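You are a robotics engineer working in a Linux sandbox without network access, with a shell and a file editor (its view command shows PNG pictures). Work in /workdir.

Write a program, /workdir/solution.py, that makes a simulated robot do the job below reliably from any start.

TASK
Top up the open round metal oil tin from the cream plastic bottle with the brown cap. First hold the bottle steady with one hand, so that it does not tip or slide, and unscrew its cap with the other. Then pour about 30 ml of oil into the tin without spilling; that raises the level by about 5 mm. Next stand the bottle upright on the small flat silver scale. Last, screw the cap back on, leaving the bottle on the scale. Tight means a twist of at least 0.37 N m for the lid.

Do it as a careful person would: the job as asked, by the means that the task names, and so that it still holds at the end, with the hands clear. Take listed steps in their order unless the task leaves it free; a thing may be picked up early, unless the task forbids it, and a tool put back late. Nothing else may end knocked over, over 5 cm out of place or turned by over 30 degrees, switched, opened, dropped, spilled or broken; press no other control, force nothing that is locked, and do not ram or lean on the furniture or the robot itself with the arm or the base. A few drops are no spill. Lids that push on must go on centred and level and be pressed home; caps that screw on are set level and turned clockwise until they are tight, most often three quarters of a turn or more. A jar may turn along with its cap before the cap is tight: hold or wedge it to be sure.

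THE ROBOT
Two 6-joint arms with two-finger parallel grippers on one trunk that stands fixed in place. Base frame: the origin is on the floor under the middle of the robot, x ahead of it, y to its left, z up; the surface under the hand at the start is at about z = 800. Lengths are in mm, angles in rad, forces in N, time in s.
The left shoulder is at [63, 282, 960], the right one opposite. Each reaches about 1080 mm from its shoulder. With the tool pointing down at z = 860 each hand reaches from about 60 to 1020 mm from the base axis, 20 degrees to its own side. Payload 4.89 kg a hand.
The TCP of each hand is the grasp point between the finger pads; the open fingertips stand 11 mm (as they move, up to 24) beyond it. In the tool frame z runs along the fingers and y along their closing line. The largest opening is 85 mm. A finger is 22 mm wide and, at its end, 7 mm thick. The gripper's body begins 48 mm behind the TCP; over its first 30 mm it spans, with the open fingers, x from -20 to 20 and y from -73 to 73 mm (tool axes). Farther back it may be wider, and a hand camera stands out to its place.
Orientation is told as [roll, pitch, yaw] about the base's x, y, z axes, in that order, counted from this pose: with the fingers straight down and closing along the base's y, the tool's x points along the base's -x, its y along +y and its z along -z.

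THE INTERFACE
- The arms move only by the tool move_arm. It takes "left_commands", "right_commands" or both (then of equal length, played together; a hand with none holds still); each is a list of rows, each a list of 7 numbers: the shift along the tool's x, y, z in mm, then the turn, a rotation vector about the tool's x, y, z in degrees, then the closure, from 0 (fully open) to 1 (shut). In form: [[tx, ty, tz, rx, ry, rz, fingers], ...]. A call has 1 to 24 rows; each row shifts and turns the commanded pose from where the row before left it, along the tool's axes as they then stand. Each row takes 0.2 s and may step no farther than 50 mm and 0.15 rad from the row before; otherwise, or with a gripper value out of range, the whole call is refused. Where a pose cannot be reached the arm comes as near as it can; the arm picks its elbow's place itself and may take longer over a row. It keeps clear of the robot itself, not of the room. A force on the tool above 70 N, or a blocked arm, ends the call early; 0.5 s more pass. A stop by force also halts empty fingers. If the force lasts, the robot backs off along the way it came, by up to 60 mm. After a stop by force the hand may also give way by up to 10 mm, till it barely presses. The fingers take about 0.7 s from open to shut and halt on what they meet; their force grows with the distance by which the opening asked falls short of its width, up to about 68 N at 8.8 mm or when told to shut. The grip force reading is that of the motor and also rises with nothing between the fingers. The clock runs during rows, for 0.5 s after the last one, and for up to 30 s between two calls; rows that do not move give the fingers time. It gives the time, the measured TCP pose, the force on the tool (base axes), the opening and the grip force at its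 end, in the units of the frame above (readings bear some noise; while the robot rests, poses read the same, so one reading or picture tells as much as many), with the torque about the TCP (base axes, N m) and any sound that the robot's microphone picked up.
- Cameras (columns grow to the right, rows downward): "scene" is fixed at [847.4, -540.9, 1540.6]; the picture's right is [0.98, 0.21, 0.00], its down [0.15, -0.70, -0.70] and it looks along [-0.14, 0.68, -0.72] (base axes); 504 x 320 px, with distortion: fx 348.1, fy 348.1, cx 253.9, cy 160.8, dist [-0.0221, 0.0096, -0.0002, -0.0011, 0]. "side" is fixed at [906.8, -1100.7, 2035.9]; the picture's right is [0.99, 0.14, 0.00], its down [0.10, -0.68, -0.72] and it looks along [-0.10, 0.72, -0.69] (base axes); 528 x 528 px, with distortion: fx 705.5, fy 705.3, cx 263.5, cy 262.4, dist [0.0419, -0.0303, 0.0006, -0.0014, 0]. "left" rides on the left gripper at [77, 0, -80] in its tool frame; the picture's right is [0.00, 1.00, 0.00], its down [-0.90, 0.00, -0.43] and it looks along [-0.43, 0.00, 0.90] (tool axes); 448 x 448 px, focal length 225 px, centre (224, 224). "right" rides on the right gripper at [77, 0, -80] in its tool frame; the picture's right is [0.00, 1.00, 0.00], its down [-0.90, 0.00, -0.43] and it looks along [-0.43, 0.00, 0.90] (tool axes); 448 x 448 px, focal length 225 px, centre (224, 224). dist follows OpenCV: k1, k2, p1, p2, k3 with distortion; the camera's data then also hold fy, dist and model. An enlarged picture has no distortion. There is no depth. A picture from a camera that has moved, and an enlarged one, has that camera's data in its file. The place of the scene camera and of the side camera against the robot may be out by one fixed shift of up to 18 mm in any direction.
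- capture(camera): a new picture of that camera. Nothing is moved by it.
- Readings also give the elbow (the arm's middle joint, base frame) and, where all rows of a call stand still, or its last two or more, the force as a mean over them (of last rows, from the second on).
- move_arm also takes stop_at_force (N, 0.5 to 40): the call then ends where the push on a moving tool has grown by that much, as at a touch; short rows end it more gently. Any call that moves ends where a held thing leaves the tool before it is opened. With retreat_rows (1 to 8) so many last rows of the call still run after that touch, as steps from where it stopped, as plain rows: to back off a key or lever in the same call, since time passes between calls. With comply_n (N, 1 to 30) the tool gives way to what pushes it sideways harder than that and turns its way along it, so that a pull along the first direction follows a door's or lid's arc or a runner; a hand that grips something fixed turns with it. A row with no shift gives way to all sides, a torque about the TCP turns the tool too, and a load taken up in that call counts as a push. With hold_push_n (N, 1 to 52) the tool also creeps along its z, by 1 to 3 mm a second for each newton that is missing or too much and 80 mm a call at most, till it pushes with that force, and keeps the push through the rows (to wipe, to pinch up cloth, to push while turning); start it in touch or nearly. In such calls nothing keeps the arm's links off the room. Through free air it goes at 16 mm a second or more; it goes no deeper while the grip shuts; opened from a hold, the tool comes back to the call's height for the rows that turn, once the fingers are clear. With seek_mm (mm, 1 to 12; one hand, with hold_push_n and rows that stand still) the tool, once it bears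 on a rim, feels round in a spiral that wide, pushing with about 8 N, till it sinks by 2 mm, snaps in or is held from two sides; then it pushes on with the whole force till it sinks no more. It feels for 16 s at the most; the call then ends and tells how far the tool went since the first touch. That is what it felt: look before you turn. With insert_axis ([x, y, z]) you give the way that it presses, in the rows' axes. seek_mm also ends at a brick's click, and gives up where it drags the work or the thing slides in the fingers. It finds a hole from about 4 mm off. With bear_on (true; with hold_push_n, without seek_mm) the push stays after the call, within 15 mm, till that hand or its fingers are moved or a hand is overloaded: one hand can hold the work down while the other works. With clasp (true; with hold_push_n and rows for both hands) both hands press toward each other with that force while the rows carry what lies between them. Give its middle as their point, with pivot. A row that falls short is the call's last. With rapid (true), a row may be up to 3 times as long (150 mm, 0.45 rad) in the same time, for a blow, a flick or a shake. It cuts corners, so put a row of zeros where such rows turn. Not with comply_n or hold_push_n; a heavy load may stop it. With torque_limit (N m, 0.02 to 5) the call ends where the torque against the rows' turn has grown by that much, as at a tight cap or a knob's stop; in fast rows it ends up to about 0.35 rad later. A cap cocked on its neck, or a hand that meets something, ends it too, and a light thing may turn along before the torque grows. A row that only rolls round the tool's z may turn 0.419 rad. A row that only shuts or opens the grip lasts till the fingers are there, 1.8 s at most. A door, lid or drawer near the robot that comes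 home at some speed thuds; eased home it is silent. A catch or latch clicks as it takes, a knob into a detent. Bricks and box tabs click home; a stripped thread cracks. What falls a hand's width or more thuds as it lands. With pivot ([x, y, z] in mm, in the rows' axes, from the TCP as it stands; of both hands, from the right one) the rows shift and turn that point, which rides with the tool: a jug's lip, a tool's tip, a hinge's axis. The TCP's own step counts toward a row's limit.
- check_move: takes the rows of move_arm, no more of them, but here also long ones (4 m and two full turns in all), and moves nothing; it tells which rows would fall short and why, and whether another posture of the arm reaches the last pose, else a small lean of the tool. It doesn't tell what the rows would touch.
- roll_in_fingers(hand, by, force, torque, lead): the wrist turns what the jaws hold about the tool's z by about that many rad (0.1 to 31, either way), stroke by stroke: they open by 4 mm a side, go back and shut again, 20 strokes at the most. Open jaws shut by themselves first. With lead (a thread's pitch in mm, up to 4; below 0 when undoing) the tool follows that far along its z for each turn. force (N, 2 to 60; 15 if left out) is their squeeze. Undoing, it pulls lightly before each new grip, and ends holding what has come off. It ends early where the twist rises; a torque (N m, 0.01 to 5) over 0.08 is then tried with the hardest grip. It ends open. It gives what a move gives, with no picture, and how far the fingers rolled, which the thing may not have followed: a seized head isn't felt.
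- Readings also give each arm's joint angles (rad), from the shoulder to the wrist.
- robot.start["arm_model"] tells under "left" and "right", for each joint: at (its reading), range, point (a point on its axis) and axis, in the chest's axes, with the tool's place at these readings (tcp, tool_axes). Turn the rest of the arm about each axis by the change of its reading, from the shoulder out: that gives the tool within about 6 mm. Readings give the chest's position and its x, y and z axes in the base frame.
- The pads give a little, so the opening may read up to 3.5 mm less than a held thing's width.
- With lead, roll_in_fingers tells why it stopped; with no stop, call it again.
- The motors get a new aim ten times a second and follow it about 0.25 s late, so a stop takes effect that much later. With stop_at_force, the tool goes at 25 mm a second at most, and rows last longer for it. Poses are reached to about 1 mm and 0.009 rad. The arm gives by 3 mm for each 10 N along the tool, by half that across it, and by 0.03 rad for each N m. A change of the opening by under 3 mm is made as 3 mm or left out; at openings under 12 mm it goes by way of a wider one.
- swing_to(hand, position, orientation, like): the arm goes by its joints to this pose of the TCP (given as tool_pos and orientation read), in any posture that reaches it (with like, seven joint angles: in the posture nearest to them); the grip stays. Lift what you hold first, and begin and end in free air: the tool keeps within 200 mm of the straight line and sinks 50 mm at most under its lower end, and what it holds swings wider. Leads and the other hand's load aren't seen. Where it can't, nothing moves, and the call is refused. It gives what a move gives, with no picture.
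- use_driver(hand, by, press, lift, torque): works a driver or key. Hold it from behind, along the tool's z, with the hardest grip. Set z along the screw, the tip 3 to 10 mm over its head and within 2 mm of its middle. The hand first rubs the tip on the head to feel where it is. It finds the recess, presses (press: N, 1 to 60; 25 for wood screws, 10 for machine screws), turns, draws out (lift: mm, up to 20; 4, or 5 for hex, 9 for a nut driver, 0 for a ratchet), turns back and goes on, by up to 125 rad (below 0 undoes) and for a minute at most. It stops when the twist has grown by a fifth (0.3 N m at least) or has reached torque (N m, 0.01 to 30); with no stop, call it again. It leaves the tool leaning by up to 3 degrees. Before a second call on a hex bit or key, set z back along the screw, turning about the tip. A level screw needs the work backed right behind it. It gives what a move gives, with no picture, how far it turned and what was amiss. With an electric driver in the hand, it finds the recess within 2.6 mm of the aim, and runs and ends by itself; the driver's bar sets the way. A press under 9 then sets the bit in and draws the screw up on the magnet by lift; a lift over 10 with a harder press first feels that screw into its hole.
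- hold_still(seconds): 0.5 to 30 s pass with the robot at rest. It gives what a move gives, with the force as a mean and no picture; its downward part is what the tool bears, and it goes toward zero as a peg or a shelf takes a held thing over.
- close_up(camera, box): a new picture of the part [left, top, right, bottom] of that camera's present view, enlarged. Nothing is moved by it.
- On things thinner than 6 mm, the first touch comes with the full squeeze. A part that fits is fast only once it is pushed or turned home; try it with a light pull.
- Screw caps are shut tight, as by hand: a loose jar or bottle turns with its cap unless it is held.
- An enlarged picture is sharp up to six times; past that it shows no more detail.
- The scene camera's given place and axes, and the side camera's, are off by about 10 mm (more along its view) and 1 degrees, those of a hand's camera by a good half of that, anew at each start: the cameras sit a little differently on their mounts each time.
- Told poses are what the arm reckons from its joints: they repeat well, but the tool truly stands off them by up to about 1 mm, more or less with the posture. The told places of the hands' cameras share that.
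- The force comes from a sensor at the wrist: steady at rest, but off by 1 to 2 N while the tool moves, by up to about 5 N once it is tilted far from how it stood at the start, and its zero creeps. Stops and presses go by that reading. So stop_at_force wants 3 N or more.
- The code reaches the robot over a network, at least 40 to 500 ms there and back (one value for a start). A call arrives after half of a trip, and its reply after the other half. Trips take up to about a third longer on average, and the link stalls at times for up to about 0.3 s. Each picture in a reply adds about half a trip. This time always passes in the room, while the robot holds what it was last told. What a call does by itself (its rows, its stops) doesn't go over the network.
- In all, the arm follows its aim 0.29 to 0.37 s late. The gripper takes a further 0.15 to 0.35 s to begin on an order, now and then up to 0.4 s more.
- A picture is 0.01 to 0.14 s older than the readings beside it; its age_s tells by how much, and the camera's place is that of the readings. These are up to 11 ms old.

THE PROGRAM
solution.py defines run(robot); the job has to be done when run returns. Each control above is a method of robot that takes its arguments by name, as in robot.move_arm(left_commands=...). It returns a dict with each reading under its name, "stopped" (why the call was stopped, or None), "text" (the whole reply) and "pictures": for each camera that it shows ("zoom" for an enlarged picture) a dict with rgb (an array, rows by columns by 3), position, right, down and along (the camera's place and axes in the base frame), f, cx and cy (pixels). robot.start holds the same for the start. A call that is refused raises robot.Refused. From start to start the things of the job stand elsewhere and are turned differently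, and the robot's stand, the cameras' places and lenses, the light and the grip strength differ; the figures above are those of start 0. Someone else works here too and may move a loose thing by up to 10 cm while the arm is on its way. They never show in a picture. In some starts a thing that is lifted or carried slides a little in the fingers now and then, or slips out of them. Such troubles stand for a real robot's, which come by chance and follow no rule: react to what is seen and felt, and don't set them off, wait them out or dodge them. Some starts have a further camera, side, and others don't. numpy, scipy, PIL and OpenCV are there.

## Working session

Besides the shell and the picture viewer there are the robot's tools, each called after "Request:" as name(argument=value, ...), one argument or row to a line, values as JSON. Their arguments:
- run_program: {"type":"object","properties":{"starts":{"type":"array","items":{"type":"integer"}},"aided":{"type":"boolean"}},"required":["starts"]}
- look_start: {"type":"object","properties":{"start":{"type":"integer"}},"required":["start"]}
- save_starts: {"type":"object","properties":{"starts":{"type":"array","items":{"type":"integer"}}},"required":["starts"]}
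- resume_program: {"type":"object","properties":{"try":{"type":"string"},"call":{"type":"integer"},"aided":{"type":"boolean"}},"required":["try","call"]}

Start 0 reads:
time: 0.0
left_tool_pos: [603.5, 296.3, 1109.1]
left_orientation: [0.0, 0.0, 0.0]
left_wrist_force: [0.0, 0.0, 0.0]
left_torque: [0.0, 0.0, 0.0]
left_width: 85.2
left_finger_force: 0.1
left_joint angles: [-0.019, 0.119, 0.0, 1.531, 1.649, 1.571, -0.019]
left_elbow: [110.1, 414.0, 1382.0]
right_tool_pos: [534.9, -168.8, 1124.6]
right_orientation: [0.0, 0.0, -0.001]
right_wrist_force: [0.0, 0.0, 0.0]
right_torque: [0.0, 0.0, 0.0]
right_width: 85.2
right_finger_force: 0.1
right_joint angles: [0.234, 0.068, 0.0, 1.548, 1.614, 1.571, 0.236]
right_elbow: [86.1, -407.1, 1384.1]
chest position: [0.1, 0.1, 959.9]
chest axes: [[1.0, 0.0, 0.0], [0.0, 1.0, 0.0], [0.0, 0.0, 1.0]]
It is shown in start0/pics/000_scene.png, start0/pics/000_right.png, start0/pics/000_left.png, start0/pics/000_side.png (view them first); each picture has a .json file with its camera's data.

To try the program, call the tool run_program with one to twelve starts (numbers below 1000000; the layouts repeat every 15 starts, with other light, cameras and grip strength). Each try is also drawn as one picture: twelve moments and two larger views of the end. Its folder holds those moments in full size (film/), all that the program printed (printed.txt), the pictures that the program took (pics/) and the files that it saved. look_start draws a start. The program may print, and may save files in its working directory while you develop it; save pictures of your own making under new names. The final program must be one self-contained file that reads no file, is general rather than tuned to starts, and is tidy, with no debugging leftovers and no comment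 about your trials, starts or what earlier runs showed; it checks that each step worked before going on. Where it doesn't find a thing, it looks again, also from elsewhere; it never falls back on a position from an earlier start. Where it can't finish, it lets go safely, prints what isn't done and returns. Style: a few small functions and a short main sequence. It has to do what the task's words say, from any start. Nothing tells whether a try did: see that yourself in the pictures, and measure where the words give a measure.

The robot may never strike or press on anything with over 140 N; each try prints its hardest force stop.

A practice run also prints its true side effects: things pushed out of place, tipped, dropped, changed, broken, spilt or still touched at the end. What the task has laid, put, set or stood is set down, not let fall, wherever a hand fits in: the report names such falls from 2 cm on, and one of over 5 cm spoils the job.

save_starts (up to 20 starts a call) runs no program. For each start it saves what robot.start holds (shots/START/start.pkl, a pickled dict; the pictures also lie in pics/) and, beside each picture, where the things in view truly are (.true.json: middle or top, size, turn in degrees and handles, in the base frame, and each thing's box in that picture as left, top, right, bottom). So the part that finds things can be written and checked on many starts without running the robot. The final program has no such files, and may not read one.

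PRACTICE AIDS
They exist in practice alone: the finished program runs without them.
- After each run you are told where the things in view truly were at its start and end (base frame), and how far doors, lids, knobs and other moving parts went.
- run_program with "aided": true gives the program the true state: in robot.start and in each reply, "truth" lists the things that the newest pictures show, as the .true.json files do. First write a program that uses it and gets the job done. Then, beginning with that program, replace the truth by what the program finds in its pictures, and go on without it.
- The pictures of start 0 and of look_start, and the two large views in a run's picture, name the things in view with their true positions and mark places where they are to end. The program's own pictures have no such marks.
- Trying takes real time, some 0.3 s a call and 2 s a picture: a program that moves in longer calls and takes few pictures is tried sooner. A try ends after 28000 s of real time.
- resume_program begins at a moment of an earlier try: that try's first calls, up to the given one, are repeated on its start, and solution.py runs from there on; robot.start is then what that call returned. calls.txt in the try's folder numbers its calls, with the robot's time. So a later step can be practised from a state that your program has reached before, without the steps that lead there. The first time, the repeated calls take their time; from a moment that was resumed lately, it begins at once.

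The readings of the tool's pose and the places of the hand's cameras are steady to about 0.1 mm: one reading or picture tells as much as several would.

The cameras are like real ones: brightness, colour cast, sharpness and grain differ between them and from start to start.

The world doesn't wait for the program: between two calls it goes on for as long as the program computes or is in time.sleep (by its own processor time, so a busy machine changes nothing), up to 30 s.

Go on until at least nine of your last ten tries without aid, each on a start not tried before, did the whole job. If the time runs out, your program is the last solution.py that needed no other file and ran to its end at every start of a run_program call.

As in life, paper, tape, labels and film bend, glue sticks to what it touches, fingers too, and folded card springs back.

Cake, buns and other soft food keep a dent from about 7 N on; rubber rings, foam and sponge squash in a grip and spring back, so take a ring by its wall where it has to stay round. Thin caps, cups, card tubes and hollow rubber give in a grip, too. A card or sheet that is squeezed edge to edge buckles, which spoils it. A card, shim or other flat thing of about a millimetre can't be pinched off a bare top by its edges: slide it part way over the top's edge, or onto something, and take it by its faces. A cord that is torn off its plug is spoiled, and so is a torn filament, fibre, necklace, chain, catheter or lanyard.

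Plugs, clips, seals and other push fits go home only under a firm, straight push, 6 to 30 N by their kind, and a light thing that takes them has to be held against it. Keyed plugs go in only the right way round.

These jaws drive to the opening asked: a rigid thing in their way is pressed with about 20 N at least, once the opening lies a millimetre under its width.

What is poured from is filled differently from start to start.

```bash
cd /workdir; ls -laR . | head -50; cat start0/pics/*.json; nproc; free -g; python3 -V
```

```text
.:
total 16
drwxr-xr-x  4 agent agent 4096 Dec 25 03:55 .
drwxr-xr-x 22 root  root  4096 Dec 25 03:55 ..
drwxr-xr-x  2 agent agent 4096 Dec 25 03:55 pics
drwxr-xr-x  3 agent agent 4096 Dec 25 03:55 start0

./pics:
total 8
drwxr-xr-x 2 agent agent 4096 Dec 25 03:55 .
drwxr-xr-x 4 agent agent 4096 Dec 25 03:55 ..

./start0:
total 12
drwxr-xr-x 3 agent agent 4096 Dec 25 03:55 .
drwxr-xr-x 4 agent agent 4096 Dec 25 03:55 ..
drwxr-xr-x 2 agent agent 4096 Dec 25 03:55 pics

./start0/pics:
total 1212
drwxr-xr-x 2 agent agent   4096 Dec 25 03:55 .
drwxr-xr-x 3 agent agent   4096 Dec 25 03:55 ..
-rw-r--r-- 1 agent agent    194 Jan  1  1970 000_left.json
-rw-r--r-- 1 agent agent 272571 Jan  1  1970 000_left.png
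-rw-r--r-- 1 agent agent    196 Jan  1  1970 000_right.json
-rw-r--r-- 1 agent agent 315446 Jan  1  1970 000_right.png
-rw-r--r-- 1 agent agent    276 Jan  1  1970 000_scene.json
-rw-r--r-- 1 agent agent 235777 Jan  1  1970 000_scene.png
-rw-r--r-- 1 agent agent    276 Jan  1  1970 000_side.json
-rw-r--r-- 1 agent agent 384193 Jan  1  1970 000_side.png
{"position": [527.0, 297.1, 1188.4], "right": [-0.0021, 1.0, -0.0007], "down": [0.9029, 0.0022, 0.4299], "along": [0.4299, 0.0003, -0.9029], "f": 224.9, "cx": 224.0, "cy": 224.0, "age_s": 0.049}{"position": [458.0, -168.9, 1204.1], "right": [-0.0003, 1.0, -0.0007], "down": [0.9028, 0.0006, 0.4302], "along": [0.4302, -0.0005, -0.9028], "f": 224.9, "cx": 224.0, "cy": 224.0, "age_s": 0.016}{"position": [847.4, -540.9, 1540.6], "right": [0.9786, 0.2056, 0.0], "down": [0.1477, -0.7033, -0.6954], "along": [-0.1429, 0.6805, -0.7187], "f": 348.1, "cx": 253.9, "cy": 160.8, "fy": 348.1, "dist": [-0.0221, 0.0096, -0.0002, -0.0011, 0], "model": "radial", "age_s": 0.032}{"position": [906.8, -1100.7, 2035.9], "right": [0.9903, 0.1387, 0.0], "down": [0.0956, -0.6828, -0.7243], "along": [-0.1005, 0.7173, -0.6895], "f": 705.5, "cx": 263.5, "cy": 262.4, "fy": 705.3, "dist": [0.0419, -0.0303, 0.0006, -0.0014, 0], "model": "radial", "age_s": 0.038}2
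               total        used        free      shared  buff/cache   available
Mem:               3           0           3           0           0           3
Swap:              0           0           0
Python 3.13.15
```

View /workdir/start0/pics/000_scene.png

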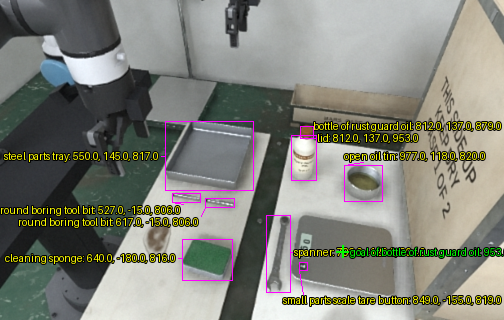

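View /workdir/start0/pics/000_right.png

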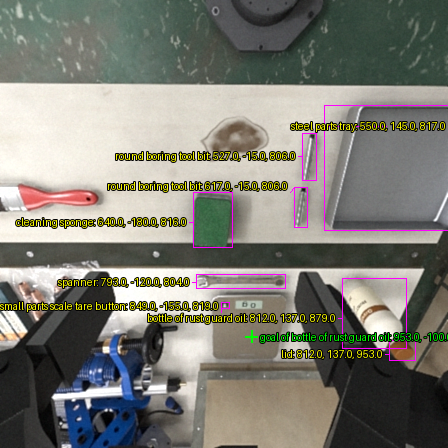

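View /workdir/start0/pics/000_left.png

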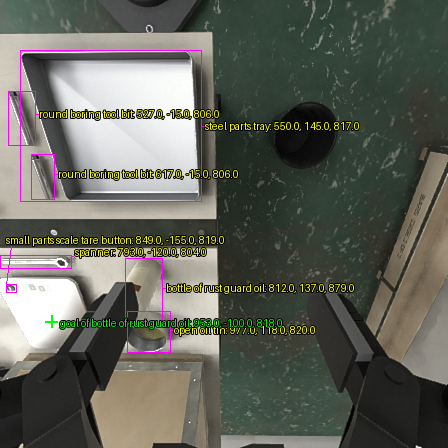

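View /workdir/start0/pics/000_side.png

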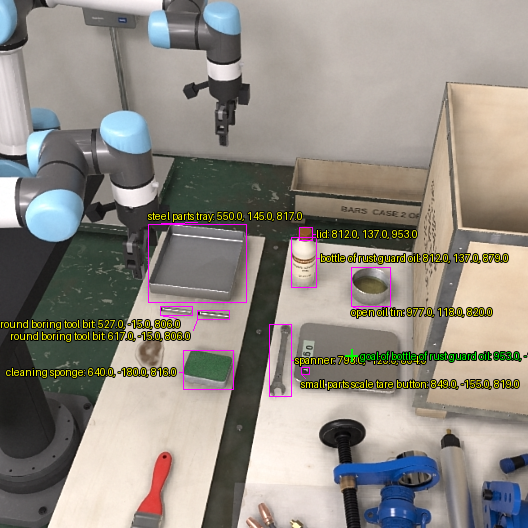

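Request:
save_starts(
  starts=[0,1,2,3,4,5,6,7,8,9,10,11,12,13,14,15,16,17,18,19],
)

```text
shots/0: start.pkl, pics/000_scene.true.json, pics/000_right.true.json, pics/000_left.true.json, pics/000_side.true.json
shots/1: start.pkl, pics/000_scene.true.json, pics/000_right.true.json, pics/000_left.true.json, pics/000_side.true.json
shots/2: start.pkl, pics/000_scene.true.json, pics/000_right.true.json, pics/000_left.true.json, pics/000_side.true.json
shots/3: start.pkl, pics/000_scene.true.json, pics/000_right.true.json, pics/000_left.true.json, pics/000_side.true.json
shots/4: start.pkl, pics/000_scene.true.json, pics/000_right.true.json, pics/000_left.true.json, pics/000_side.true.json
shots/5: start.pkl, pics/000_scene.true.json, pics/000_right.true.json, pics/000_left.true.json, pics/000_side.true.json
shots/6: start.pkl, pics/000_scene.true.json, pics/000_right.true.json, pics/000_left.true.json, pics/000_side.true.json
shots/7: start.pkl, pics/000_scene.true.json, pics/000_right.true.json, pics/000_left.true.json, pics/000_side.true.json
shots/8: start.pkl, pics/000_scene.true.json, pics/000_right.true.json, pics/000_left.true.json, pics/000_side.true.json
shots/9: start.pkl, pics/000_scene.true.json, pics/000_right.true.json, pics/000_left.true.json, pics/000_side.true.json
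shots/10: start.pkl, pics/000_scene.true.json, pics/000_right.true.json, pics/000_left.true.json, pics/000_side.true.json
shots/11: start.pkl, pics/000_scene.true.json, pics/000_right.true.json, pics/000_left.true.json, pics/000_side.true.json
shots/12: start.pkl, pics/000_scene.true.json, pics/000_right.true.json, pics/000_left.true.json, pics/000_side.true.json
shots/13: start.pkl, pics/000_scene.true.json, pics/000_right.true.json, pics/000_left.true.json, pics/000_side.true.json
shots/14: start.pkl, pics/000_scene.true.json, pics/000_right.true.json, pics/000_left.true.json, pics/000_side.true.json
shots/15: start.pkl, pics/000_scene.true.json, pics/000_right.true.json, pics/000_left.true.json, pics/000_side.true.json
shots/16: start.pkl, pics/000_scene.true.json, pics/000_right.true.json, pics/000_left.true.json, pics/000_side.true.json
shots/17: start.pkl, pics/000_scene.true.json, pics/000_right.true.json, pics/000_left.true.json, pics/000_side.true.json
shots/18: start.pkl, pics/000_scene.true.json, pics/000_right.true.json, pics/000_left.true.json, pics/000_side.true.json
shots/19: start.pkl, pics/000_scene.true.json, pics/000_right.true.json, pics/000_left.true.json, pics/000_side.true.json
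```

```bash
cd /workdir; ls shots/0 shots/0/pics; cat shots/0/pics/000_side.true.json; echo; python3 -c "
import pickle,numpy as np
s=pickle.load(open('shots/0/start.pkl','rb'))
for k,v in s.items():
    if k=='pictures':
        for c,p in v.items(): print(c,{a:(b if a!='rgb' else b.shape) for a,b in p.items()})
    else: print(k,':',v)
"; pip list 2>/dev/null
```

```text
shots/0:
pics
start.pkl

shots/0/pics:
000_left.json
000_left.png
000_left.true.json
000_right.json
000_right.png
000_right.true.json
000_scene.json
000_scene.png
000_scene.true.json
000_side.json
000_side.png
000_side.true.json
{"time_s": 0.0, "things": [{"name": "bottle of rust guard oil", "centre": [812.0, 137.0, 879.0], "size": [56.0, 56.0, 158.0], "yaw": 17.0, "tilt": 0, "foot_top_z": [800.0, 958.0], "box": [291, 237, 316, 287]}, {"name": "open oil tin", "centre": [977.0, 118.0, 820.0], "size": [90.0, 90.0, 40.0], "yaw": 131.0, "tilt": 0, "foot_top_z": [800.0, 840.0], "box": [351, 267, 390, 306]}, {"name": "small parts scale pan", "top": [953.0, -100.0, 818.0], "size": [146.0, 140.0], "yaw": -90.0}, {"name": "lid", "centre": [812.0, 137.0, 953.0], "size": [30.0, 30.0, 16.0], "yaw": 17.0, "tilt": 0, "foot_top_z": [945.0, 961.0], "box": [299, 227, 312, 240]}, {"name": "cleaning sponge", "centre": [640.0, -180.0, 816.0], "corners": [[687.0, -154.0, 803.0], [598.0, -146.0, 803.0], [593.0, -206.0, 803.0], [682.0, -214.0, 817.0]], "top_z": 832.0, "box": [183, 350, 233, 389]}, {"name": "steel parts tray", "centre": [550.0, 145.0, 817.0], "size": [220.0, 200.0, 35.0], "yaw": -90.0, "tilt": 0, "foot_top_z": [800.0, 835.0], "box": [148, 224, 246, 302]}, {"name": "round boring tool bit", "centre": [527.0, -15.0, 806.0], "size": [12.0, 11.0, 75.0], "yaw": -90.0, "tilt": 90, "foot_top_z": [800.0, 811.0], "box":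 [160, 306, 192, 315]}, {"name": "round boring tool bit", "centre": [617.0, -15.0, 806.0], "size": [12.0, 11.0, 75.0], "yaw": -90.0, "tilt": 90, "foot_top_z": [800.0, 811.0], "box": [197, 310, 229, 319]}, {"name": "spanner", "centre": [793.0, -120.0, 804.0], "size": [195.0, 34.0, 10.0], "yaw": -89.0, "tilt": 1, "foot_top_z": [798.0, 810.0], "handles": [[792.0, -121.0, 804.0]], "box": [269, 324, 291, 396]}, {"name": "small parts scale tare button", "centre": [849.0, -155.0, 819.0], "handles": [[849.0, -155.0, 821.0]], "moves": "slides", "axis": [0.0, 0.0, -1.0], "now": -0.0, "shut_open": [0.0, 2.0], "box": [301, 367, 309, 374]}]}
stopped : None
text : time: 0.0
left_tool_pos: [603.5, 296.3, 1109.1]
left_orientation: [0.0, 0.0, 0.0]
left_wrist_force: [0.0, 0.0, 0.0]
left_torque: [0.0, 0.0, 0.0]
left_width: 85.2
left_finger_force: 0.1
left_joint angles: [-0.019, 0.119, 0.0, 1.531, 1.649, 1.571, -0.019]
left_elbow: [110.1, 414.0, 1382.0]
right_tool_pos: [534.9, -168.8, 1124.6]
right_orientation: [0.0, 0.0, -0.001]
right_wrist_force: [0.0, 0.0, 0.0]
right_torque: [0.0, 0.0, 0.0]
right_width: 85.2
right_finger_force: 0.1
right_joint angles: [0.234, 0.068, 0.0, 1.548, 1.614, 1.571, 0.236]
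right_elbow: [86.1, -407.1, 1384.1]
chest position: [0.1, 0.1, 959.9]
chest axes: [[1.0, 0.0, 0.0], [0.0, 1.0, 0.0], [0.0, 0.0, 1.0]]
time : 0.0
left_tool_pos : [603.5, 296.3, 1109.1]
left_orientation : [0.0, 0.0, 0.0]
left_wrist_force : [0.0, 0.0, 0.0]
left_torque : [0.0, 0.0, 0.0]
left_width : 85.2
left_finger_force : 0.1
left_joint angles : [-0.019, 0.119, 0.0, 1.531, 1.649, 1.571, -0.019]
left_elbow : [110.1, 414.0, 1382.0]
right_tool_pos : [534.9, -168.8, 1124.6]
right_orientation : [0.0, 0.0, -0.001]
right_wrist_force : [0.0, 0.0, 0.0]
right_torque : [0.0, 0.0, 0.0]
right_width : 85.2
right_finger_force : 0.1
right_joint angles : [0.234, 0.068, 0.0, 1.548, 1.614, 1.571, 0.236]
right_elbow : [86.1, -407.1, 1384.1]
chest position : [0.1, 0.1, 959.9]
chest axes : [[1.0, 0.0, 0.0], [0.0, 1.0, 0.0], [0.0, 0.0, 1.0]]
scene {'position': array([ 847.4, -540.9, 1540.6]), 'right': array([0.9786, 0.2056, 0.    ]), 'down': array([ 0.1477, -0.7033, -0.6954]), 'along': array([-0.1429,  0.6805, -0.7187]), 'f': 348.1, 'cx': 253.9, 'cy': 160.8, 'fy': 348.1, 'dist': array([-0.0221,  0.0096, -0.0002, -0.0011,  0.    ]), 'model': 'radial', 'age_s': 0.032, 'rgb': (320, 504, 3)}
right {'position': array([ 458. , -168.9, 1204.1]), 'right': array([-3.e-04,  1.e+00, -7.e-04]), 'down': array([9.028e-01, 6.000e-04, 4.302e-01]), 'along': array([ 4.302e-01, -5.000e-04, -9.028e-01]), 'f': 224.9, 'cx': 224.0, 'cy': 224.0, 'age_s': 0.016, 'rgb': (448, 448, 3)}
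left {'position': array([ 527. ,  297.1, 1188.4]), 'right': array([-2.1e-03,  1.0e+00, -7.0e-04]), 'down': array([0.9029, 0.0022, 0.4299]), 'along': array([ 4.299e-01,  3.000e-04, -9.029e-01]), 'f': 224.9, 'cx': 224.0, 'cy': 224.0, 'age_s': 0.049, 'rgb': (448, 448, 3)}
side {'position': array([  906.8, -1100.7,  2035.9]), 'right': array([0.9903, 0.1387, 0.    ]), 'down': array([ 0.0956, -0.6828, -0.7243]), 'along': array([-0.1005,  0.7173, -0.6895]), 'f': 705.5, 'cx': 263.5, 'cy': 262.4, 'fy': 705.3, 'dist': array([ 0.0419, -0.0303,  0.0006, -0.0014,  0.    ]), 'model': 'radial', 'age_s': 0.038, 'rgb': (528, 528, 3)}
arm_model : {'left': {'at': [-0.0192, 0.11868, 0.0, 1.53135, 1.64986, 1.57045, -0.0185], 'range': [[-2.96706, 2.96706], [-1.65806, 1.95477], [0.0, 0.0], [0.03491, 2.86234], [-1.15192, 4.76475], [-2.96706, 2.96706], [-3.05433, 3.05433]], 'point': [[60.0, 420.0, 0.0], [62.7, 282.0, 0.0], [62.7, 282.0, 0.0], [110.4, 414.0, 422.0], [501.1, 421.5, 391.0], [503.6, 294.5, 391.0], [603.5, 296.4, 291.0]], 'axis': [[0.0, 0.0, -1.0], [-0.0192, 0.9998, 0.0], [0.0, 0.0, 0.0], [-0.0192, 0.9998, 0.0], [0.0192, -0.9998, 0.0], [0.9998, 0.0192, -0.0003], [0.0002, 0.0004, 1.0]], 'slides': [False, False, False, False, False, False, False], 'tcp': [603.5, 296.3, 148.9], 'tool_axes': [[-1.0, -0.0007, 0.0002], [-0.0007, 1.0, -0.0004], [-0.0002, -0.0004, -1.0]]}, 'right': {'at': [0.23475, 0.06754, 0.0, 1.54776, 1.6153, 1.57097, 0.23562], 'range': [[-2.96706, 2.96706], [-1.65806, 1.95477], [0.0, 0.0], [0.03491, 2.86234], [-1.15192, 4.76475], [-2.96706, 2.96706], [-3.05433, 3.05433]], 'point': [[60.0, -420.0, 0.0], [27.9, -285.8, 0.0], [27.9, -285.8, 0.0], [86.3, -406.5, 424.0], [467.1, -315.5, 406.6], [437.6, -191.9, 406.6], [534.9, -168.7, 306.6]], 'axis': [[0.0, 0.0, 1.0], [-0.2325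, 0.9726, 0.0], [0.0, 0.0, 0.0], [-0.2325, 0.9726, 0.0], [0.2325, -0.9726, 0.0], [-0.9726, -0.2325, 0.0], [0.0001, -0.0002, -1.0]], 'slides': [False, False, False, False, False, False, False], 'tcp': [534.9, -168.7, 164.6], 'tool_axes': [[-1.0, 0.001, -0.0001], [0.001, 1.0, -0.0002], [0.0001, -0.0002, -1.0]]}}
```

```bash
cd /workdir; cat > survey.py <<'E'
import pickle,json,glob,numpy as np,cv2,os
for n in range(20):
    s=pickle.load(open(f'shots/{n}/start.pkl','rb'))
    th={}
    for f in glob.glob(f'shots/{n}/pics/*.true.json'):
        for t in json.load(open(f))['things']:
            th[t['name']+str(t.get('centre',t.get('top')))]=t
    print('==',n,list(s['pictures']),s['left_tool_pos'],s['right_tool_pos'],s['left_orientation'],s['right_orientation'],s['chest position'], s['pictures']['scene']['position'],s['pictures']['scene']['rgb'].shape)
    for k,t in sorted(th.items()):
        print('    ',t['name'],t.get('centre',t.get('top')),t.get('size'),t.get('yaw'))
E
python3 survey.py
```

```text
== 0 ['scene', 'right', 'left', 'side'] [603.5, 296.3, 1109.1] [534.9, -168.8, 1124.6] [0.0, 0.0, 0.0] [0.0, 0.0, -0.001] [0.1, 0.1, 959.9] [ 847.4 -540.9 1540.6] (320, 504, 3)
     bottle of rust guard oil [812.0, 137.0, 879.0] [56.0, 56.0, 158.0] 17.0
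     cleaning sponge [640.0, -180.0, 816.0] None None
     lid [812.0, 137.0, 953.0] [30.0, 30.0, 16.0] 17.0
     open oil tin [977.0, 118.0, 820.0] [90.0, 90.0, 40.0] 131.0
     round boring tool bit [527.0, -15.0, 806.0] [12.0, 11.0, 75.0] -90.0
     round boring tool bit [617.0, -15.0, 806.0] [12.0, 11.0, 75.0] -90.0
     small parts scale pan [953.0, -100.0, 818.0] [146.0, 140.0] -90.0
     small parts scale tare button [849.0, -155.0, 819.0] None None
     spanner [793.0, -120.0, 804.0] [195.0, 34.0, 10.0] -89.0
     steel parts tray [550.0, 145.0, 817.0] [220.0, 200.0, 35.0] -90.0
== 1 ['scene', 'right', 'left', 'side'] [519.3, 210.6, 1138.2] [544.3, -133.6, 1120.5] [0.0, 0.0, 0.0] [0.0, 0.0, 0.0] [0.1, 0.0, 960.1] [1019.2  621.9 1403.3] (320, 504, 3)
     bottle of rust guard oil [767.0, 81.0, 879.0] [56.0, 56.0, 158.0] 151.0
     cleaning sponge [590.0, -180.0, 816.0] None None
     lid [767.0, 81.0, 953.0] [30.0, 30.0, 16.0] 151.0
     open oil tin [954.0, 126.0, 820.0] [90.0, 90.0, 40.0] -102.0
     round boring tool bit [477.0, -15.0, 806.0] [12.0, 11.0, 75.0] -90.0
     round boring tool bit [567.0, -15.0, 806.0] [12.0, 11.0, 75.0] -90.0
     small parts scale pan [903.0, -100.0, 818.0] [146.0, 140.0] -90.0
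     small parts scale tare button [799.0, -155.0, 819.0] None None
     spanner [743.0, -120.0, 804.0] [195.0, 34.0, 10.0] -89.0
     steel parts tray [500.0, 145.0, 817.0] [220.0, 200.0, 35.0] -90.0
== 2 ['scene', 'right', 'left', 'side'] [540.5, 361.1, 1145.7] [543.3, -137.4, 1155.1] [0.0, 0.0, 0.0] [0.0, 0.0, 0.0] [-0.0, -0.1, 960.0] [1176.6 -798.6 1635. ] (320, 504, 3)
     bottle of rust guard oil [753.0, 194.0, 879.0] [56.0, 56.0, 158.0] 131.0
     cleaning sponge [590.0, -180.0, 816.0] None None
     lid [753.0, 194.0, 953.0] [30.0, 30.0, 16.0] 131.0
     open oil tin [870.0, 76.0, 820.0] [90.0, 90.0, 40.0] 76.0
     round boring tool bit [477.0, -15.0, 806.0] [12.0, 11.0, 75.0] -90.0
     round boring tool bit [567.0, -15.0, 806.0] [12.0, 11.0, 75.0] -90.0
     small parts scale pan [903.0, -100.0, 818.0] [146.0, 140.0] -90.0
     small parts scale tare button [799.0, -155.0, 819.0] None None
     spanner [743.0, -120.0, 804.0] [195.0, 34.0, 10.0] -89.0
     steel parts tray [500.0, 145.0, 817.0] [220.0, 200.0, 35.0] -90.0
== 3 ['scene', 'right', 'left', 'side'] [577.3, 184.2, 1105.8] [514.0, -298.1, 1166.4] [0.0, 0.0, 0.0] [0.0, 0.0, 0.0] [0.0, 0.1, 959.9] [  52.1 -558.2 1138.2] (320, 504, 3)
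     bottle of rust guard oil [620.0, -144.0, 879.0] [56.0, 56.0, 158.0] 25.0
     cleaning sponge [590.0, -230.0, 816.0] None None
     lid [620.0, -144.0, 953.0] [30.0, 30.0, 16.0] 25.0
     oiling brush [550.0, -550.0, 808.0] [220.0, 51.0, 17.0] -90.0
     open oil tin [810.0, 184.0, 820.0] [90.0, 90.0, 40.0] 55.0
     round boring tool bit [477.0, -65.0, 806.0] [12.0, 11.0, 75.0] -90.0
     round boring tool bit [567.0, -65.0, 806.0] [12.0, 11.0, 75.0] -90.0
     small parts scale pan [903.0, -150.0, 818.0] [146.0, 140.0] -90.0
     spanner [743.0, -170.0, 804.0] [195.0, 34.0, 10.0] -89.0
     steel parts tray [500.0, 95.0, 817.0] [220.0, 200.0, 35.0] -90.0
== 4 ['scene', 'right', 'left', 'side'] [657.7, 315.7, 1103.7] [462.9, -101.5, 1187.0] [0.0, -0.002, 0.0] [0.0, -0.002, -0.002] [-0.0, -0.1, 960.0] [ 702.4 -893.2 1676.6] (320, 504, 3)
     bottle of rust guard oil [809.0, 127.0, 879.0] [56.0, 56.0, 158.0] 141.0
     cleaning sponge [590.0, -180.0, 816.0] None None
     lid [809.0, 127.0, 953.0] [30.0, 30.0, 16.0] 141.0
     open oil tin [813.0, 241.0, 820.0] [90.0, 90.0, 40.0] 85.0
     round boring tool bit [477.0, -15.0, 806.0] [12.0, 11.0, 75.0] -90.0
     round boring tool bit [567.0, -15.0, 806.0] [12.0, 11.0, 75.0] -90.0
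     small parts scale pan [903.0, -100.0, 818.0] [146.0, 140.0] -90.0
     steel parts tray [500.0, 145.0, 817.0] [220.0, 200.0, 35.0] -90.0
== 5 ['scene', 'right', 'left', 'side'] [527.2, 190.5, 1191.1] [539.4, -154.4, 1153.2] [0.0, 0.0, 0.0] [-0.002, 0.0, -0.002] [-0.2, 0.1, 960.1] [ 911.3  638.5 1460.1] (320, 504, 3)
     bottle of rust guard oil [789.0, 53.0, 879.0] [56.0, 56.0, 158.0] -107.0
     cleaning sponge [640.0, -180.0, 816.0] None None
     lid [789.0, 53.0, 953.0] [30.0, 30.0, 16.0] -107.0
     open oil tin [942.0, 131.0, 820.0] [90.0, 90.0, 40.0] 132.0
     round boring tool bit [527.0, -15.0, 806.0] [12.0, 11.0, 75.0] -90.0
     round boring tool bit [617.0, -15.0, 806.0] [12.0, 11.0, 75.0] -90.0
     small parts scale pan [953.0, -100.0, 818.0] [146.0, 140.0] -90.0
     spanner [793.0, -120.0, 804.0] [195.0, 34.0, 10.0] -89.0
     steel parts tray [550.0, 145.0, 817.0] [220.0, 200.0, 35.0] -90.0
== 6 ['scene', 'right', 'left', 'side'] [548.4, 340.4, 1189.7] [538.0, -157.3, 1109.5] [0.0, 0.0, 0.0] [0.002, 0.0, -0.002] [-0.1, -0.2, 959.9] [ 234.9  565.5 1402.2] (320, 504, 3)
     bottle of rust guard oil [797.0, 58.0, 879.0] [56.0, 56.0, 158.0] -106.0
     cleaning sponge [540.0, -180.0, 816.0] None None
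     lid [797.0, 58.0, 953.0] [30.0, 30.0, 16.0] -106.0
     open oil tin [805.0, 163.0, 820.0] [90.0, 90.0, 40.0] -19.0
     round boring tool bit [427.0, -15.0, 806.0] [12.0, 11.0, 75.0] -90.0
     round boring tool bit [517.0, -15.0, 806.0] [12.0, 11.0, 75.0] -90.0
     small parts scale pan [853.0, -100.0, 818.0] [146.0, 140.0] -90.0
     small parts scale tare button [749.0, -155.0, 819.0] None None
     small parts scale [835.0, -100.0, 809.0] [170.0, 220.0, 18.0] -90.0
     spanner [693.0, -120.0, 804.0] [195.0, 34.0, 10.0] -89.0
     steel parts tray [450.0, 145.0, 817.0] [220.0, 200.0, 35.0] -90.0
== 7 ['scene', 'right', 'left', 'side'] [484.4, 282.5, 1146.6] [554.9, -74.6, 1098.7] [0.0, 0.0, 0.0] [0.002, 0.0, 0.0] [-0.1, 0.1, 960.0] [ 820.8 -499.7 1588.6] (320, 504, 3)
     bottle of rust guard oil [738.0, 241.0, 879.0] [56.0, 56.0, 158.0] 86.0
     cleaning sponge [590.0, -180.0, 816.0] None None
     lid [738.0, 241.0, 953.0] [30.0, 30.0, 16.0] 86.0
     open oil tin [849.0, 143.0, 820.0] [90.0, 90.0, 40.0] 165.0
     round boring tool bit [477.0, -15.0, 806.0] [12.0, 11.0, 75.0] -90.0
     round boring tool bit [567.0, -15.0, 806.0] [12.0, 11.0, 75.0] -90.0
     small parts scale pan [903.0, -100.0, 818.0] [146.0, 140.0] -90.0
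     small parts scale tare button [799.0, -155.0, 819.0] None None
     small parts scale [885.0, -100.0, 809.0] [170.0, 220.0, 18.0] -90.0
     spanner [743.0, -120.0, 804.0] [195.0, 34.0, 10.0] -89.0
     steel parts tray [500.0, 145.0, 817.0] [220.0, 200.0, 35.0] -90.0
== 8 ['scene', 'right', 'left', 'side'] [640.2, 372.6, 1111.3] [528.5, -187.7, 1182.6] [0.0, 0.0, 0.0] [-0.002, 0.0, 0.0] [0.1, 0.0, 959.9] [1014.3  692.6 1530.6] (320, 504, 3)
     bottle of rust guard oil [820.0, 83.0, 879.0] [56.0, 56.0, 158.0] -7.0
     cleaning sponge [640.0, -130.0, 816.0] None None
     lid [820.0, 83.0, 953.0] [30.0, 30.0, 16.0] -7.0
     open oil tin [914.0, 217.0, 820.0] [90.0, 90.0, 40.0] 130.0
     round boring tool bit [528.0, 35.0, 806.0] [12.0, 11.0, 75.0] -90.0
     round boring tool bit [618.0, 35.0, 806.0] [12.0, 11.0, 75.0] -90.0
     small parts scale pan [953.0, -50.0, 818.0] [146.0, 140.0] -90.0
     steel parts tray [550.0, 195.0, 817.0] [220.0, 200.0, 35.0] -90.0
== 9 ['scene', 'right', 'left', 'side'] [631.6, 350.6, 1102.5] [550.7, -222.9, 1136.5] [0.0, 0.0, 0.0] [0.0, 0.0, 0.0] [-0.0, -0.0, 960.0] [ 941.6 -556.5 1454.8] (320, 504, 3)
     bottle of rust guard oil [713.0, 150.0, 879.0] [56.0, 56.0, 158.0] -159.0
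     cleaning sponge [540.0, -180.0, 816.0] None None
     lid [713.0, 150.0, 953.0] [30.0, 30.0, 16.0] -159.0
     nozzle of the short torch neck [710.0, -483.0, 809.0] [18.0, 18.0, 37.0] -148.0
     oiling brush [500.0, -500.0, 808.0] [220.0, 51.0, 17.0] -90.0
     open oil tin [853.0, 94.0, 820.0] [90.0, 90.0, 40.0] 141.0
     round boring tool bit [427.0, -15.0, 806.0] [12.0, 11.0, 75.0] -90.0
     round boring tool bit [517.0, -15.0, 806.0] [12.0, 11.0, 75.0] -90.0
     small parts scale pan [853.0, -100.0, 818.0] [146.0, 140.0] -90.0
     small parts scale tare button [749.0, -155.0, 819.0] None None
     small parts scale [835.0, -100.0, 809.0] [170.0, 220.0, 18.0] -90.0
     spanner [693.0, -120.0, 804.0] [195.0, 34.0, 10.0] -89.0
     steel parts tray [450.0, 145.0, 817.0] [220.0, 200.0, 35.0] -90.0
== 10 ['scene', 'right', 'left', 'side'] [534.8, 273.2, 1139.3] [538.5, -155.1, 1155.1] [0.0, 0.002, 0.0] [0.0, 0.002, 0.0] [0.0, -0.0, 960.1] [  976.7 -1150.6  1975.4] (320, 504, 3)
     bottle of rust guard oil [824.0, 36.0, 879.0] [56.0, 56.0, 158.0] -154.0
     cleaning sponge [640.0, -180.0, 816.0] None None
     lid [824.0, 36.0, 953.0] [30.0, 30.0, 16.0] -154.0
     open oil tin [855.0, 179.0, 820.0] [90.0, 90.0, 40.0] -23.0
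     round boring tool bit [527.0, -15.0, 806.0] [12.0, 11.0, 75.0] -90.0
     round boring tool bit [617.0, -15.0, 806.0] [12.0, 11.0, 75.0] -90.0
     small parts scale pan [953.0, -100.0, 818.0] [146.0, 140.0] -90.0
     spanner [793.0, -120.0, 804.0] [195.0, 34.0, 10.0] -89.0
     steel parts tray [550.0, 145.0, 817.0] [220.0, 200.0, 35.0] -90.0
== 11 ['scene', 'right', 'left', 'side'] [544.5, 258.0, 1182.7] [544.8, -131.3, 1143.1] [0.0, 0.002, -0.002] [0.0, -0.002, 0.0] [-0.0, -0.0, 960.1] [1039.6 -466.8 1498.7] (320, 504, 3)
     bottle of rust guard oil [756.0, 87.0, 879.0] [56.0, 56.0, 158.0] 138.0
     cleaning sponge [540.0, -180.0, 816.0] None None
     lid [756.0, 87.0, 953.0] [30.0, 30.0, 16.0] 138.0
     open oil tin [751.0, 218.0, 820.0] [90.0, 90.0, 40.0] 108.0
     round boring tool bit [427.0, -15.0, 806.0] [12.0, 11.0, 75.0] -90.0
     round boring tool bit [517.0, -15.0, 806.0] [12.0, 11.0, 75.0] -90.0
     small parts scale pan [853.0, -100.0, 818.0] [146.0, 140.0] -90.0
     small parts scale tare button [749.0, -155.0, 819.0] None None
     small parts scale [835.0, -100.0, 809.0] [170.0, 220.0, 18.0] -90.0
     spanner [693.0, -120.0, 804.0] [195.0, 34.0, 10.0] -89.0
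     steel parts tray [450.0, 145.0, 817.0] [220.0, 200.0, 35.0] -90.0
== 12 ['scene', 'right', 'left', 'side'] [657.5, 378.3, 1113.9] [546.0, -125.3, 1093.5] [0.0, -0.002, 0.0] [0.0, -0.002, 0.0] [-0.1, 0.1, 960.1] [1129.   674.7 1464.2] (320, 504, 3)
     bottle of rust guard oil [766.0, 200.0, 879.0] [56.0, 56.0, 158.0] -103.0
     cleaning sponge [590.0, -130.0, 816.0] None None
     lid [766.0, 200.0, 953.0] [30.0, 30.0, 16.0] -103.0
     oiling brush [550.0, -450.0, 808.0] [220.0, 51.0, 17.0] -90.0
     open oil tin [875.0, 115.0, 820.0] [90.0, 90.0, 40.0] -11.0
     round boring tool bit [478.0, 35.0, 806.0] [12.0, 11.0, 75.0] -90.0
     round boring tool bit [568.0, 35.0, 806.0] [12.0, 11.0, 75.0] -90.0
     small parts scale pan [903.0, -50.0, 818.0] [146.0, 140.0] -90.0
     small parts scale tare button [799.0, -105.0, 819.0] None None
     small parts scale [885.0, -50.0, 809.0] [170.0, 220.0, 18.0] -90.0
     spanner [743.0, -70.0, 804.0] [195.0, 34.0, 10.0] -89.0
     steel parts tray [500.0, 195.0, 817.0] [220.0, 200.0, 35.0] -90.0
== 13 ['scene', 'right', 'left', 'side'] [495.8, 261.3, 1194.4] [538.6, -157.3, 1161.1] [0.0, 0.002, 0.0] [0.0, -0.002, 0.0] [-0.0, -0.1, 960.2] [ 851.6 -568.  1515.4] (320, 504, 3)
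     bottle of rust guard oil [754.0, 145.0, 879.0] [56.0, 56.0, 158.0] -68.0
     cleaning sponge [590.0, -180.0, 816.0] None None
     lid [754.0, 145.0, 953.0] [30.0, 30.0, 16.0] -68.0
     open oil tin [950.0, 159.0, 820.0] [90.0, 90.0, 40.0] -72.0
     round boring tool bit [477.0, -15.0, 806.0] [12.0, 11.0, 75.0] -90.0
     round boring tool bit [567.0, -15.0, 806.0] [12.0, 11.0, 75.0] -90.0
     small parts scale pan [903.0, -100.0, 818.0] [146.0, 140.0] -90.0
     small parts scale tare button [799.0, -155.0, 819.0] None None
     spanner [743.0, -120.0, 804.0] [195.0, 34.0, 10.0] -89.0
     steel parts tray [500.0, 145.0, 817.0] [220.0, 200.0, 35.0] -90.0
== 14 ['scene', 'right', 'left', 'side'] [498.9, 405.9, 1116.2] [547.3, -123.2, 1132.3] [0.0, 0.0, 0.0] [0.0, 0.0, 0.0] [0.0, -0.1, 959.9] [1019.7 -448.1 1537.4] (320, 504, 3)
     bottle of rust guard oil [694.0, 245.0, 879.0] [56.0, 56.0, 158.0] -138.0
     cleaning sponge [540.0, -180.0, 816.0] None None
     lid [694.0, 245.0, 953.0] [30.0, 30.0, 16.0] -138.0
     open oil tin [844.0, 190.0, 820.0] [90.0, 90.0, 40.0] 69.0
     round boring tool bit [427.0, -15.0, 806.0] [12.0, 11.0, 75.0] -90.0
     round boring tool bit [517.0, -15.0, 806.0] [12.0, 11.0, 75.0] -90.0
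     small parts scale pan [853.0, -100.0, 818.0] [146.0, 140.0] -90.0
     small parts scale tare button [749.0, -155.0, 819.0] None None
     small parts scale [835.0, -100.0, 809.0] [170.0, 220.0, 18.0] -90.0
     spanner [693.0, -120.0, 804.0] [195.0, 34.0, 10.0] -89.0
     steel parts tray [450.0, 145.0, 817.0] [220.0, 200.0, 35.0] -90.0
== 15 ['scene', 'right', 'left', 'side'] [535.3, 317.2, 1196.5] [455.6, -131.6, 1193.4] [0.0, -0.002, -0.002] [0.0, -0.002, 0.0] [0.1, 0.1, 959.9] [ 894.8 -706.8 1273.1] (320, 504, 3)
     bottle of rust guard oil [812.0, 137.0, 879.0] [56.0, 56.0, 158.0] 17.0
     cleaning sponge [640.0, -180.0, 816.0] None None
     lid [812.0, 137.0, 953.0] [30.0, 30.0, 16.0] 17.0
     open oil tin [977.0, 118.0, 820.0] [90.0, 90.0, 40.0] 131.0
     round boring tool bit [527.0, -15.0, 806.0] [12.0, 11.0, 75.0] -90.0
     round boring tool bit [617.0, -15.0, 806.0] [12.0, 11.0, 75.0] -90.0
     small parts scale pan [953.0, -100.0, 818.0] [146.0, 140.0] -90.0
     steel parts tray [550.0, 145.0, 817.0] [220.0, 200.0, 35.0] -90.0
== 16 ['scene', 'right', 'left', 'side'] [510.0, 232.0, 1139.0] [618.4, -247.5, 1097.4] [0.0, 0.0, 0.0] [0.0, 0.0, 0.0] [0.1, 0.1, 960.2] [ 991.1  930.8 1607.6] (320, 504, 3)
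     bag of torch necks and nozzles [814.0, -511.0, 805.0] None None
     bottle of rust guard oil [767.0, 81.0, 879.0] [56.0, 56.0, 158.0] 151.0
     cleaning sponge [590.0, -180.0, 816.0] None None
     lid [767.0, 81.0, 953.0] [30.0, 30.0, 16.0] 151.0
     nozzle of the long torch neck [746.0, -510.0, 809.0] [18.0, 18.0, 37.0] -128.0
     nozzle of the short torch neck [760.0, -483.0, 809.0] [18.0, 18.0, 37.0] -148.0
     oiling brush [550.0, -500.0, 808.0] [220.0, 51.0, 17.0] -90.0
     open oil tin [954.0, 126.0, 820.0] [90.0, 90.0, 40.0] -102.0
     round boring tool bit [477.0, -15.0, 806.0] [12.0, 11.0, 75.0] -90.0
     round boring tool bit [567.0, -15.0, 806.0] [12.0, 11.0, 75.0] -90.0
     short torch neck [793.0, -501.0, 809.0] [52.0, 19.0, 89.0] -148.0
     small parts scale pan [903.0, -100.0, 818.0] [146.0, 140.0] -90.0
     small parts scale tare button [799.0, -155.0, 819.0] None None
     small parts scale [885.0, -100.0, 809.0] [170.0, 220.0, 18.0] -90.0
     spanner [743.0, -120.0, 804.0] [195.0, 34.0, 10.0] -89.0
     steel parts tray [500.0, 145.0, 817.0] [220.0, 200.0, 35.0] -90.0
== 17 ['scene', 'right', 'left', 'side'] [474.4, 298.7, 1158.4] [462.5, -105.8, 1171.6] [0.0, 0.0, 0.0] [0.0, 0.0, 0.0] [-0.1, -0.1, 960.0] [ 745.2 -554.2 1546.4] (320, 504, 3)
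     bottle of rust guard oil [753.0, 194.0, 879.0] [56.0, 56.0, 158.0] 131.0
     cleaning sponge [590.0, -180.0, 816.0] None None
     lid [753.0, 194.0, 953.0] [30.0, 30.0, 16.0] 131.0
     open oil tin [870.0, 76.0, 820.0] [90.0, 90.0, 40.0] 76.0
     round boring tool bit [477.0, -15.0, 806.0] [12.0, 11.0, 75.0] -90.0
     round boring tool bit [567.0, -15.0, 806.0] [12.0, 11.0, 75.0] -90.0
     small parts scale pan [903.0, -100.0, 818.0] [146.0, 140.0] -90.0
     steel parts tray [500.0, 145.0, 817.0] [220.0, 200.0, 35.0] -90.0
== 18 ['scene', 'right', 'left', 'side'] [546.1, 126.1, 1101.0] [587.2, -378.8, 1152.1] [0.0, 0.0, 0.0] [-0.002, 0.0, 0.002] [-0.1, 0.1, 960.0] [ 1101.8 -1127.4  1190.9] (320, 504, 3)
     bottle of rust guard oil [620.0, -144.0, 879.0] [56.0, 56.0, 158.0] 25.0
     cleaning sponge [590.0, -230.0, 816.0] None None
     lid [620.0, -144.0, 953.0] [30.0, 30.0, 16.0] 25.0
     nozzle of the long torch neck [746.0, -560.0, 809.0] [18.0, 18.0, 37.0] -128.0
     nozzle of the short torch neck [760.0, -533.0, 809.0] [18.0, 18.0, 37.0] -148.0
     oiling brush [550.0, -550.0, 808.0] [220.0, 51.0, 17.0] -90.0
     open oil tin [810.0, 184.0, 820.0] [90.0, 90.0, 40.0] 55.0
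     round boring tool bit [477.0, -65.0, 806.0] [12.0, 11.0, 75.0] -90.0
     round boring tool bit [567.0, -65.0, 806.0] [12.0, 11.0, 75.0] -90.0
     short torch neck [793.0, -551.0, 809.0] [52.0, 19.0, 89.0] -148.0
     small parts scale pan [903.0, -150.0, 818.0] [146.0, 140.0] -90.0
     small parts scale tare button [799.0, -205.0, 819.0] None None
     spanner [743.0, -170.0, 804.0] [195.0, 34.0, 10.0] -89.0
     steel parts tray [500.0, 95.0, 817.0] [220.0, 200.0, 35.0] -90.0
== 19 ['scene', 'right', 'left', 'side'] [502.8, 247.8, 1189.6] [521.2, -205.1, 1112.0] [0.0, 0.002, 0.0] [0.0, -0.002, -0.002] [-0.2, -0.0, 959.9] [ 602.9 -518.1 1555.2] (320, 504, 3)
     bottle of rust guard oil [809.0, 127.0, 879.0] [56.0, 56.0, 158.0] 141.0
     cleaning sponge [590.0, -180.0, 816.0] None None
     lid [809.0, 127.0, 953.0] [30.0, 30.0, 16.0] 141.0
     oiling brush [550.0, -500.0, 808.0] [220.0, 51.0, 17.0] -90.0
     open oil tin [813.0, 241.0, 820.0] [90.0, 90.0, 40.0] 85.0
     round boring tool bit [477.0, -15.0, 806.0] [12.0, 11.0, 75.0] -90.0
     round boring tool bit [567.0, -15.0, 806.0] [12.0, 11.0, 75.0] -90.0
     small parts scale pan [903.0, -100.0, 818.0] [146.0, 140.0] -90.0
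     small parts scale tare button [799.0, -155.0, 819.0] None None
     spanner [743.0, -120.0, 804.0] [195.0, 34.0, 10.0] -89.0
     steel parts tray [500.0, 145.0, 817.0] [220.0, 200.0, 35.0] -90.0
```

```bash
cd /workdir; mkdir -p my; cat > mont.py <<'E'
import pickle,numpy as np,cv2,sys
def mont(ims,cols,path,scale=1):
    h=max(i.shape[0] for i in ims);w=max(i.shape[1] for i in ims)
    rows=(len(ims)+cols-1)//cols
    M=np.zeros((rows*h,cols*w,3),np.uint8)
    for k,i in enumerate(ims):
        M[k//cols*h:k//cols*h+i.shape[0],k%cols*w:k%cols*w+i.shape[1]]=i
    if scale!=1: M=cv2.resize(M,None,fx=scale,fy=scale,interpolation=cv2.INTER_AREA if scale<1 else cv2.INTER_CUBIC)
    cv2.imwrite(path,M[:,:,::-1])
if __name__=='__main__':
  for cam in ['scene','side','left','right']:
    ims=[]
    for n in range(15):
        s=pickle.load(open(f'shots/{n}/start.pkl','rb'))
        i=s['pictures'][cam]['rgb'].copy()
        cv2.putText(i,str(n),(5,25),0,0.9,(255,0,0),2)
        ims.append(i)
    mont(ims,4,f'my/all_{cam}.png')
E
python3 mont.py
```

```text
(no output)
```

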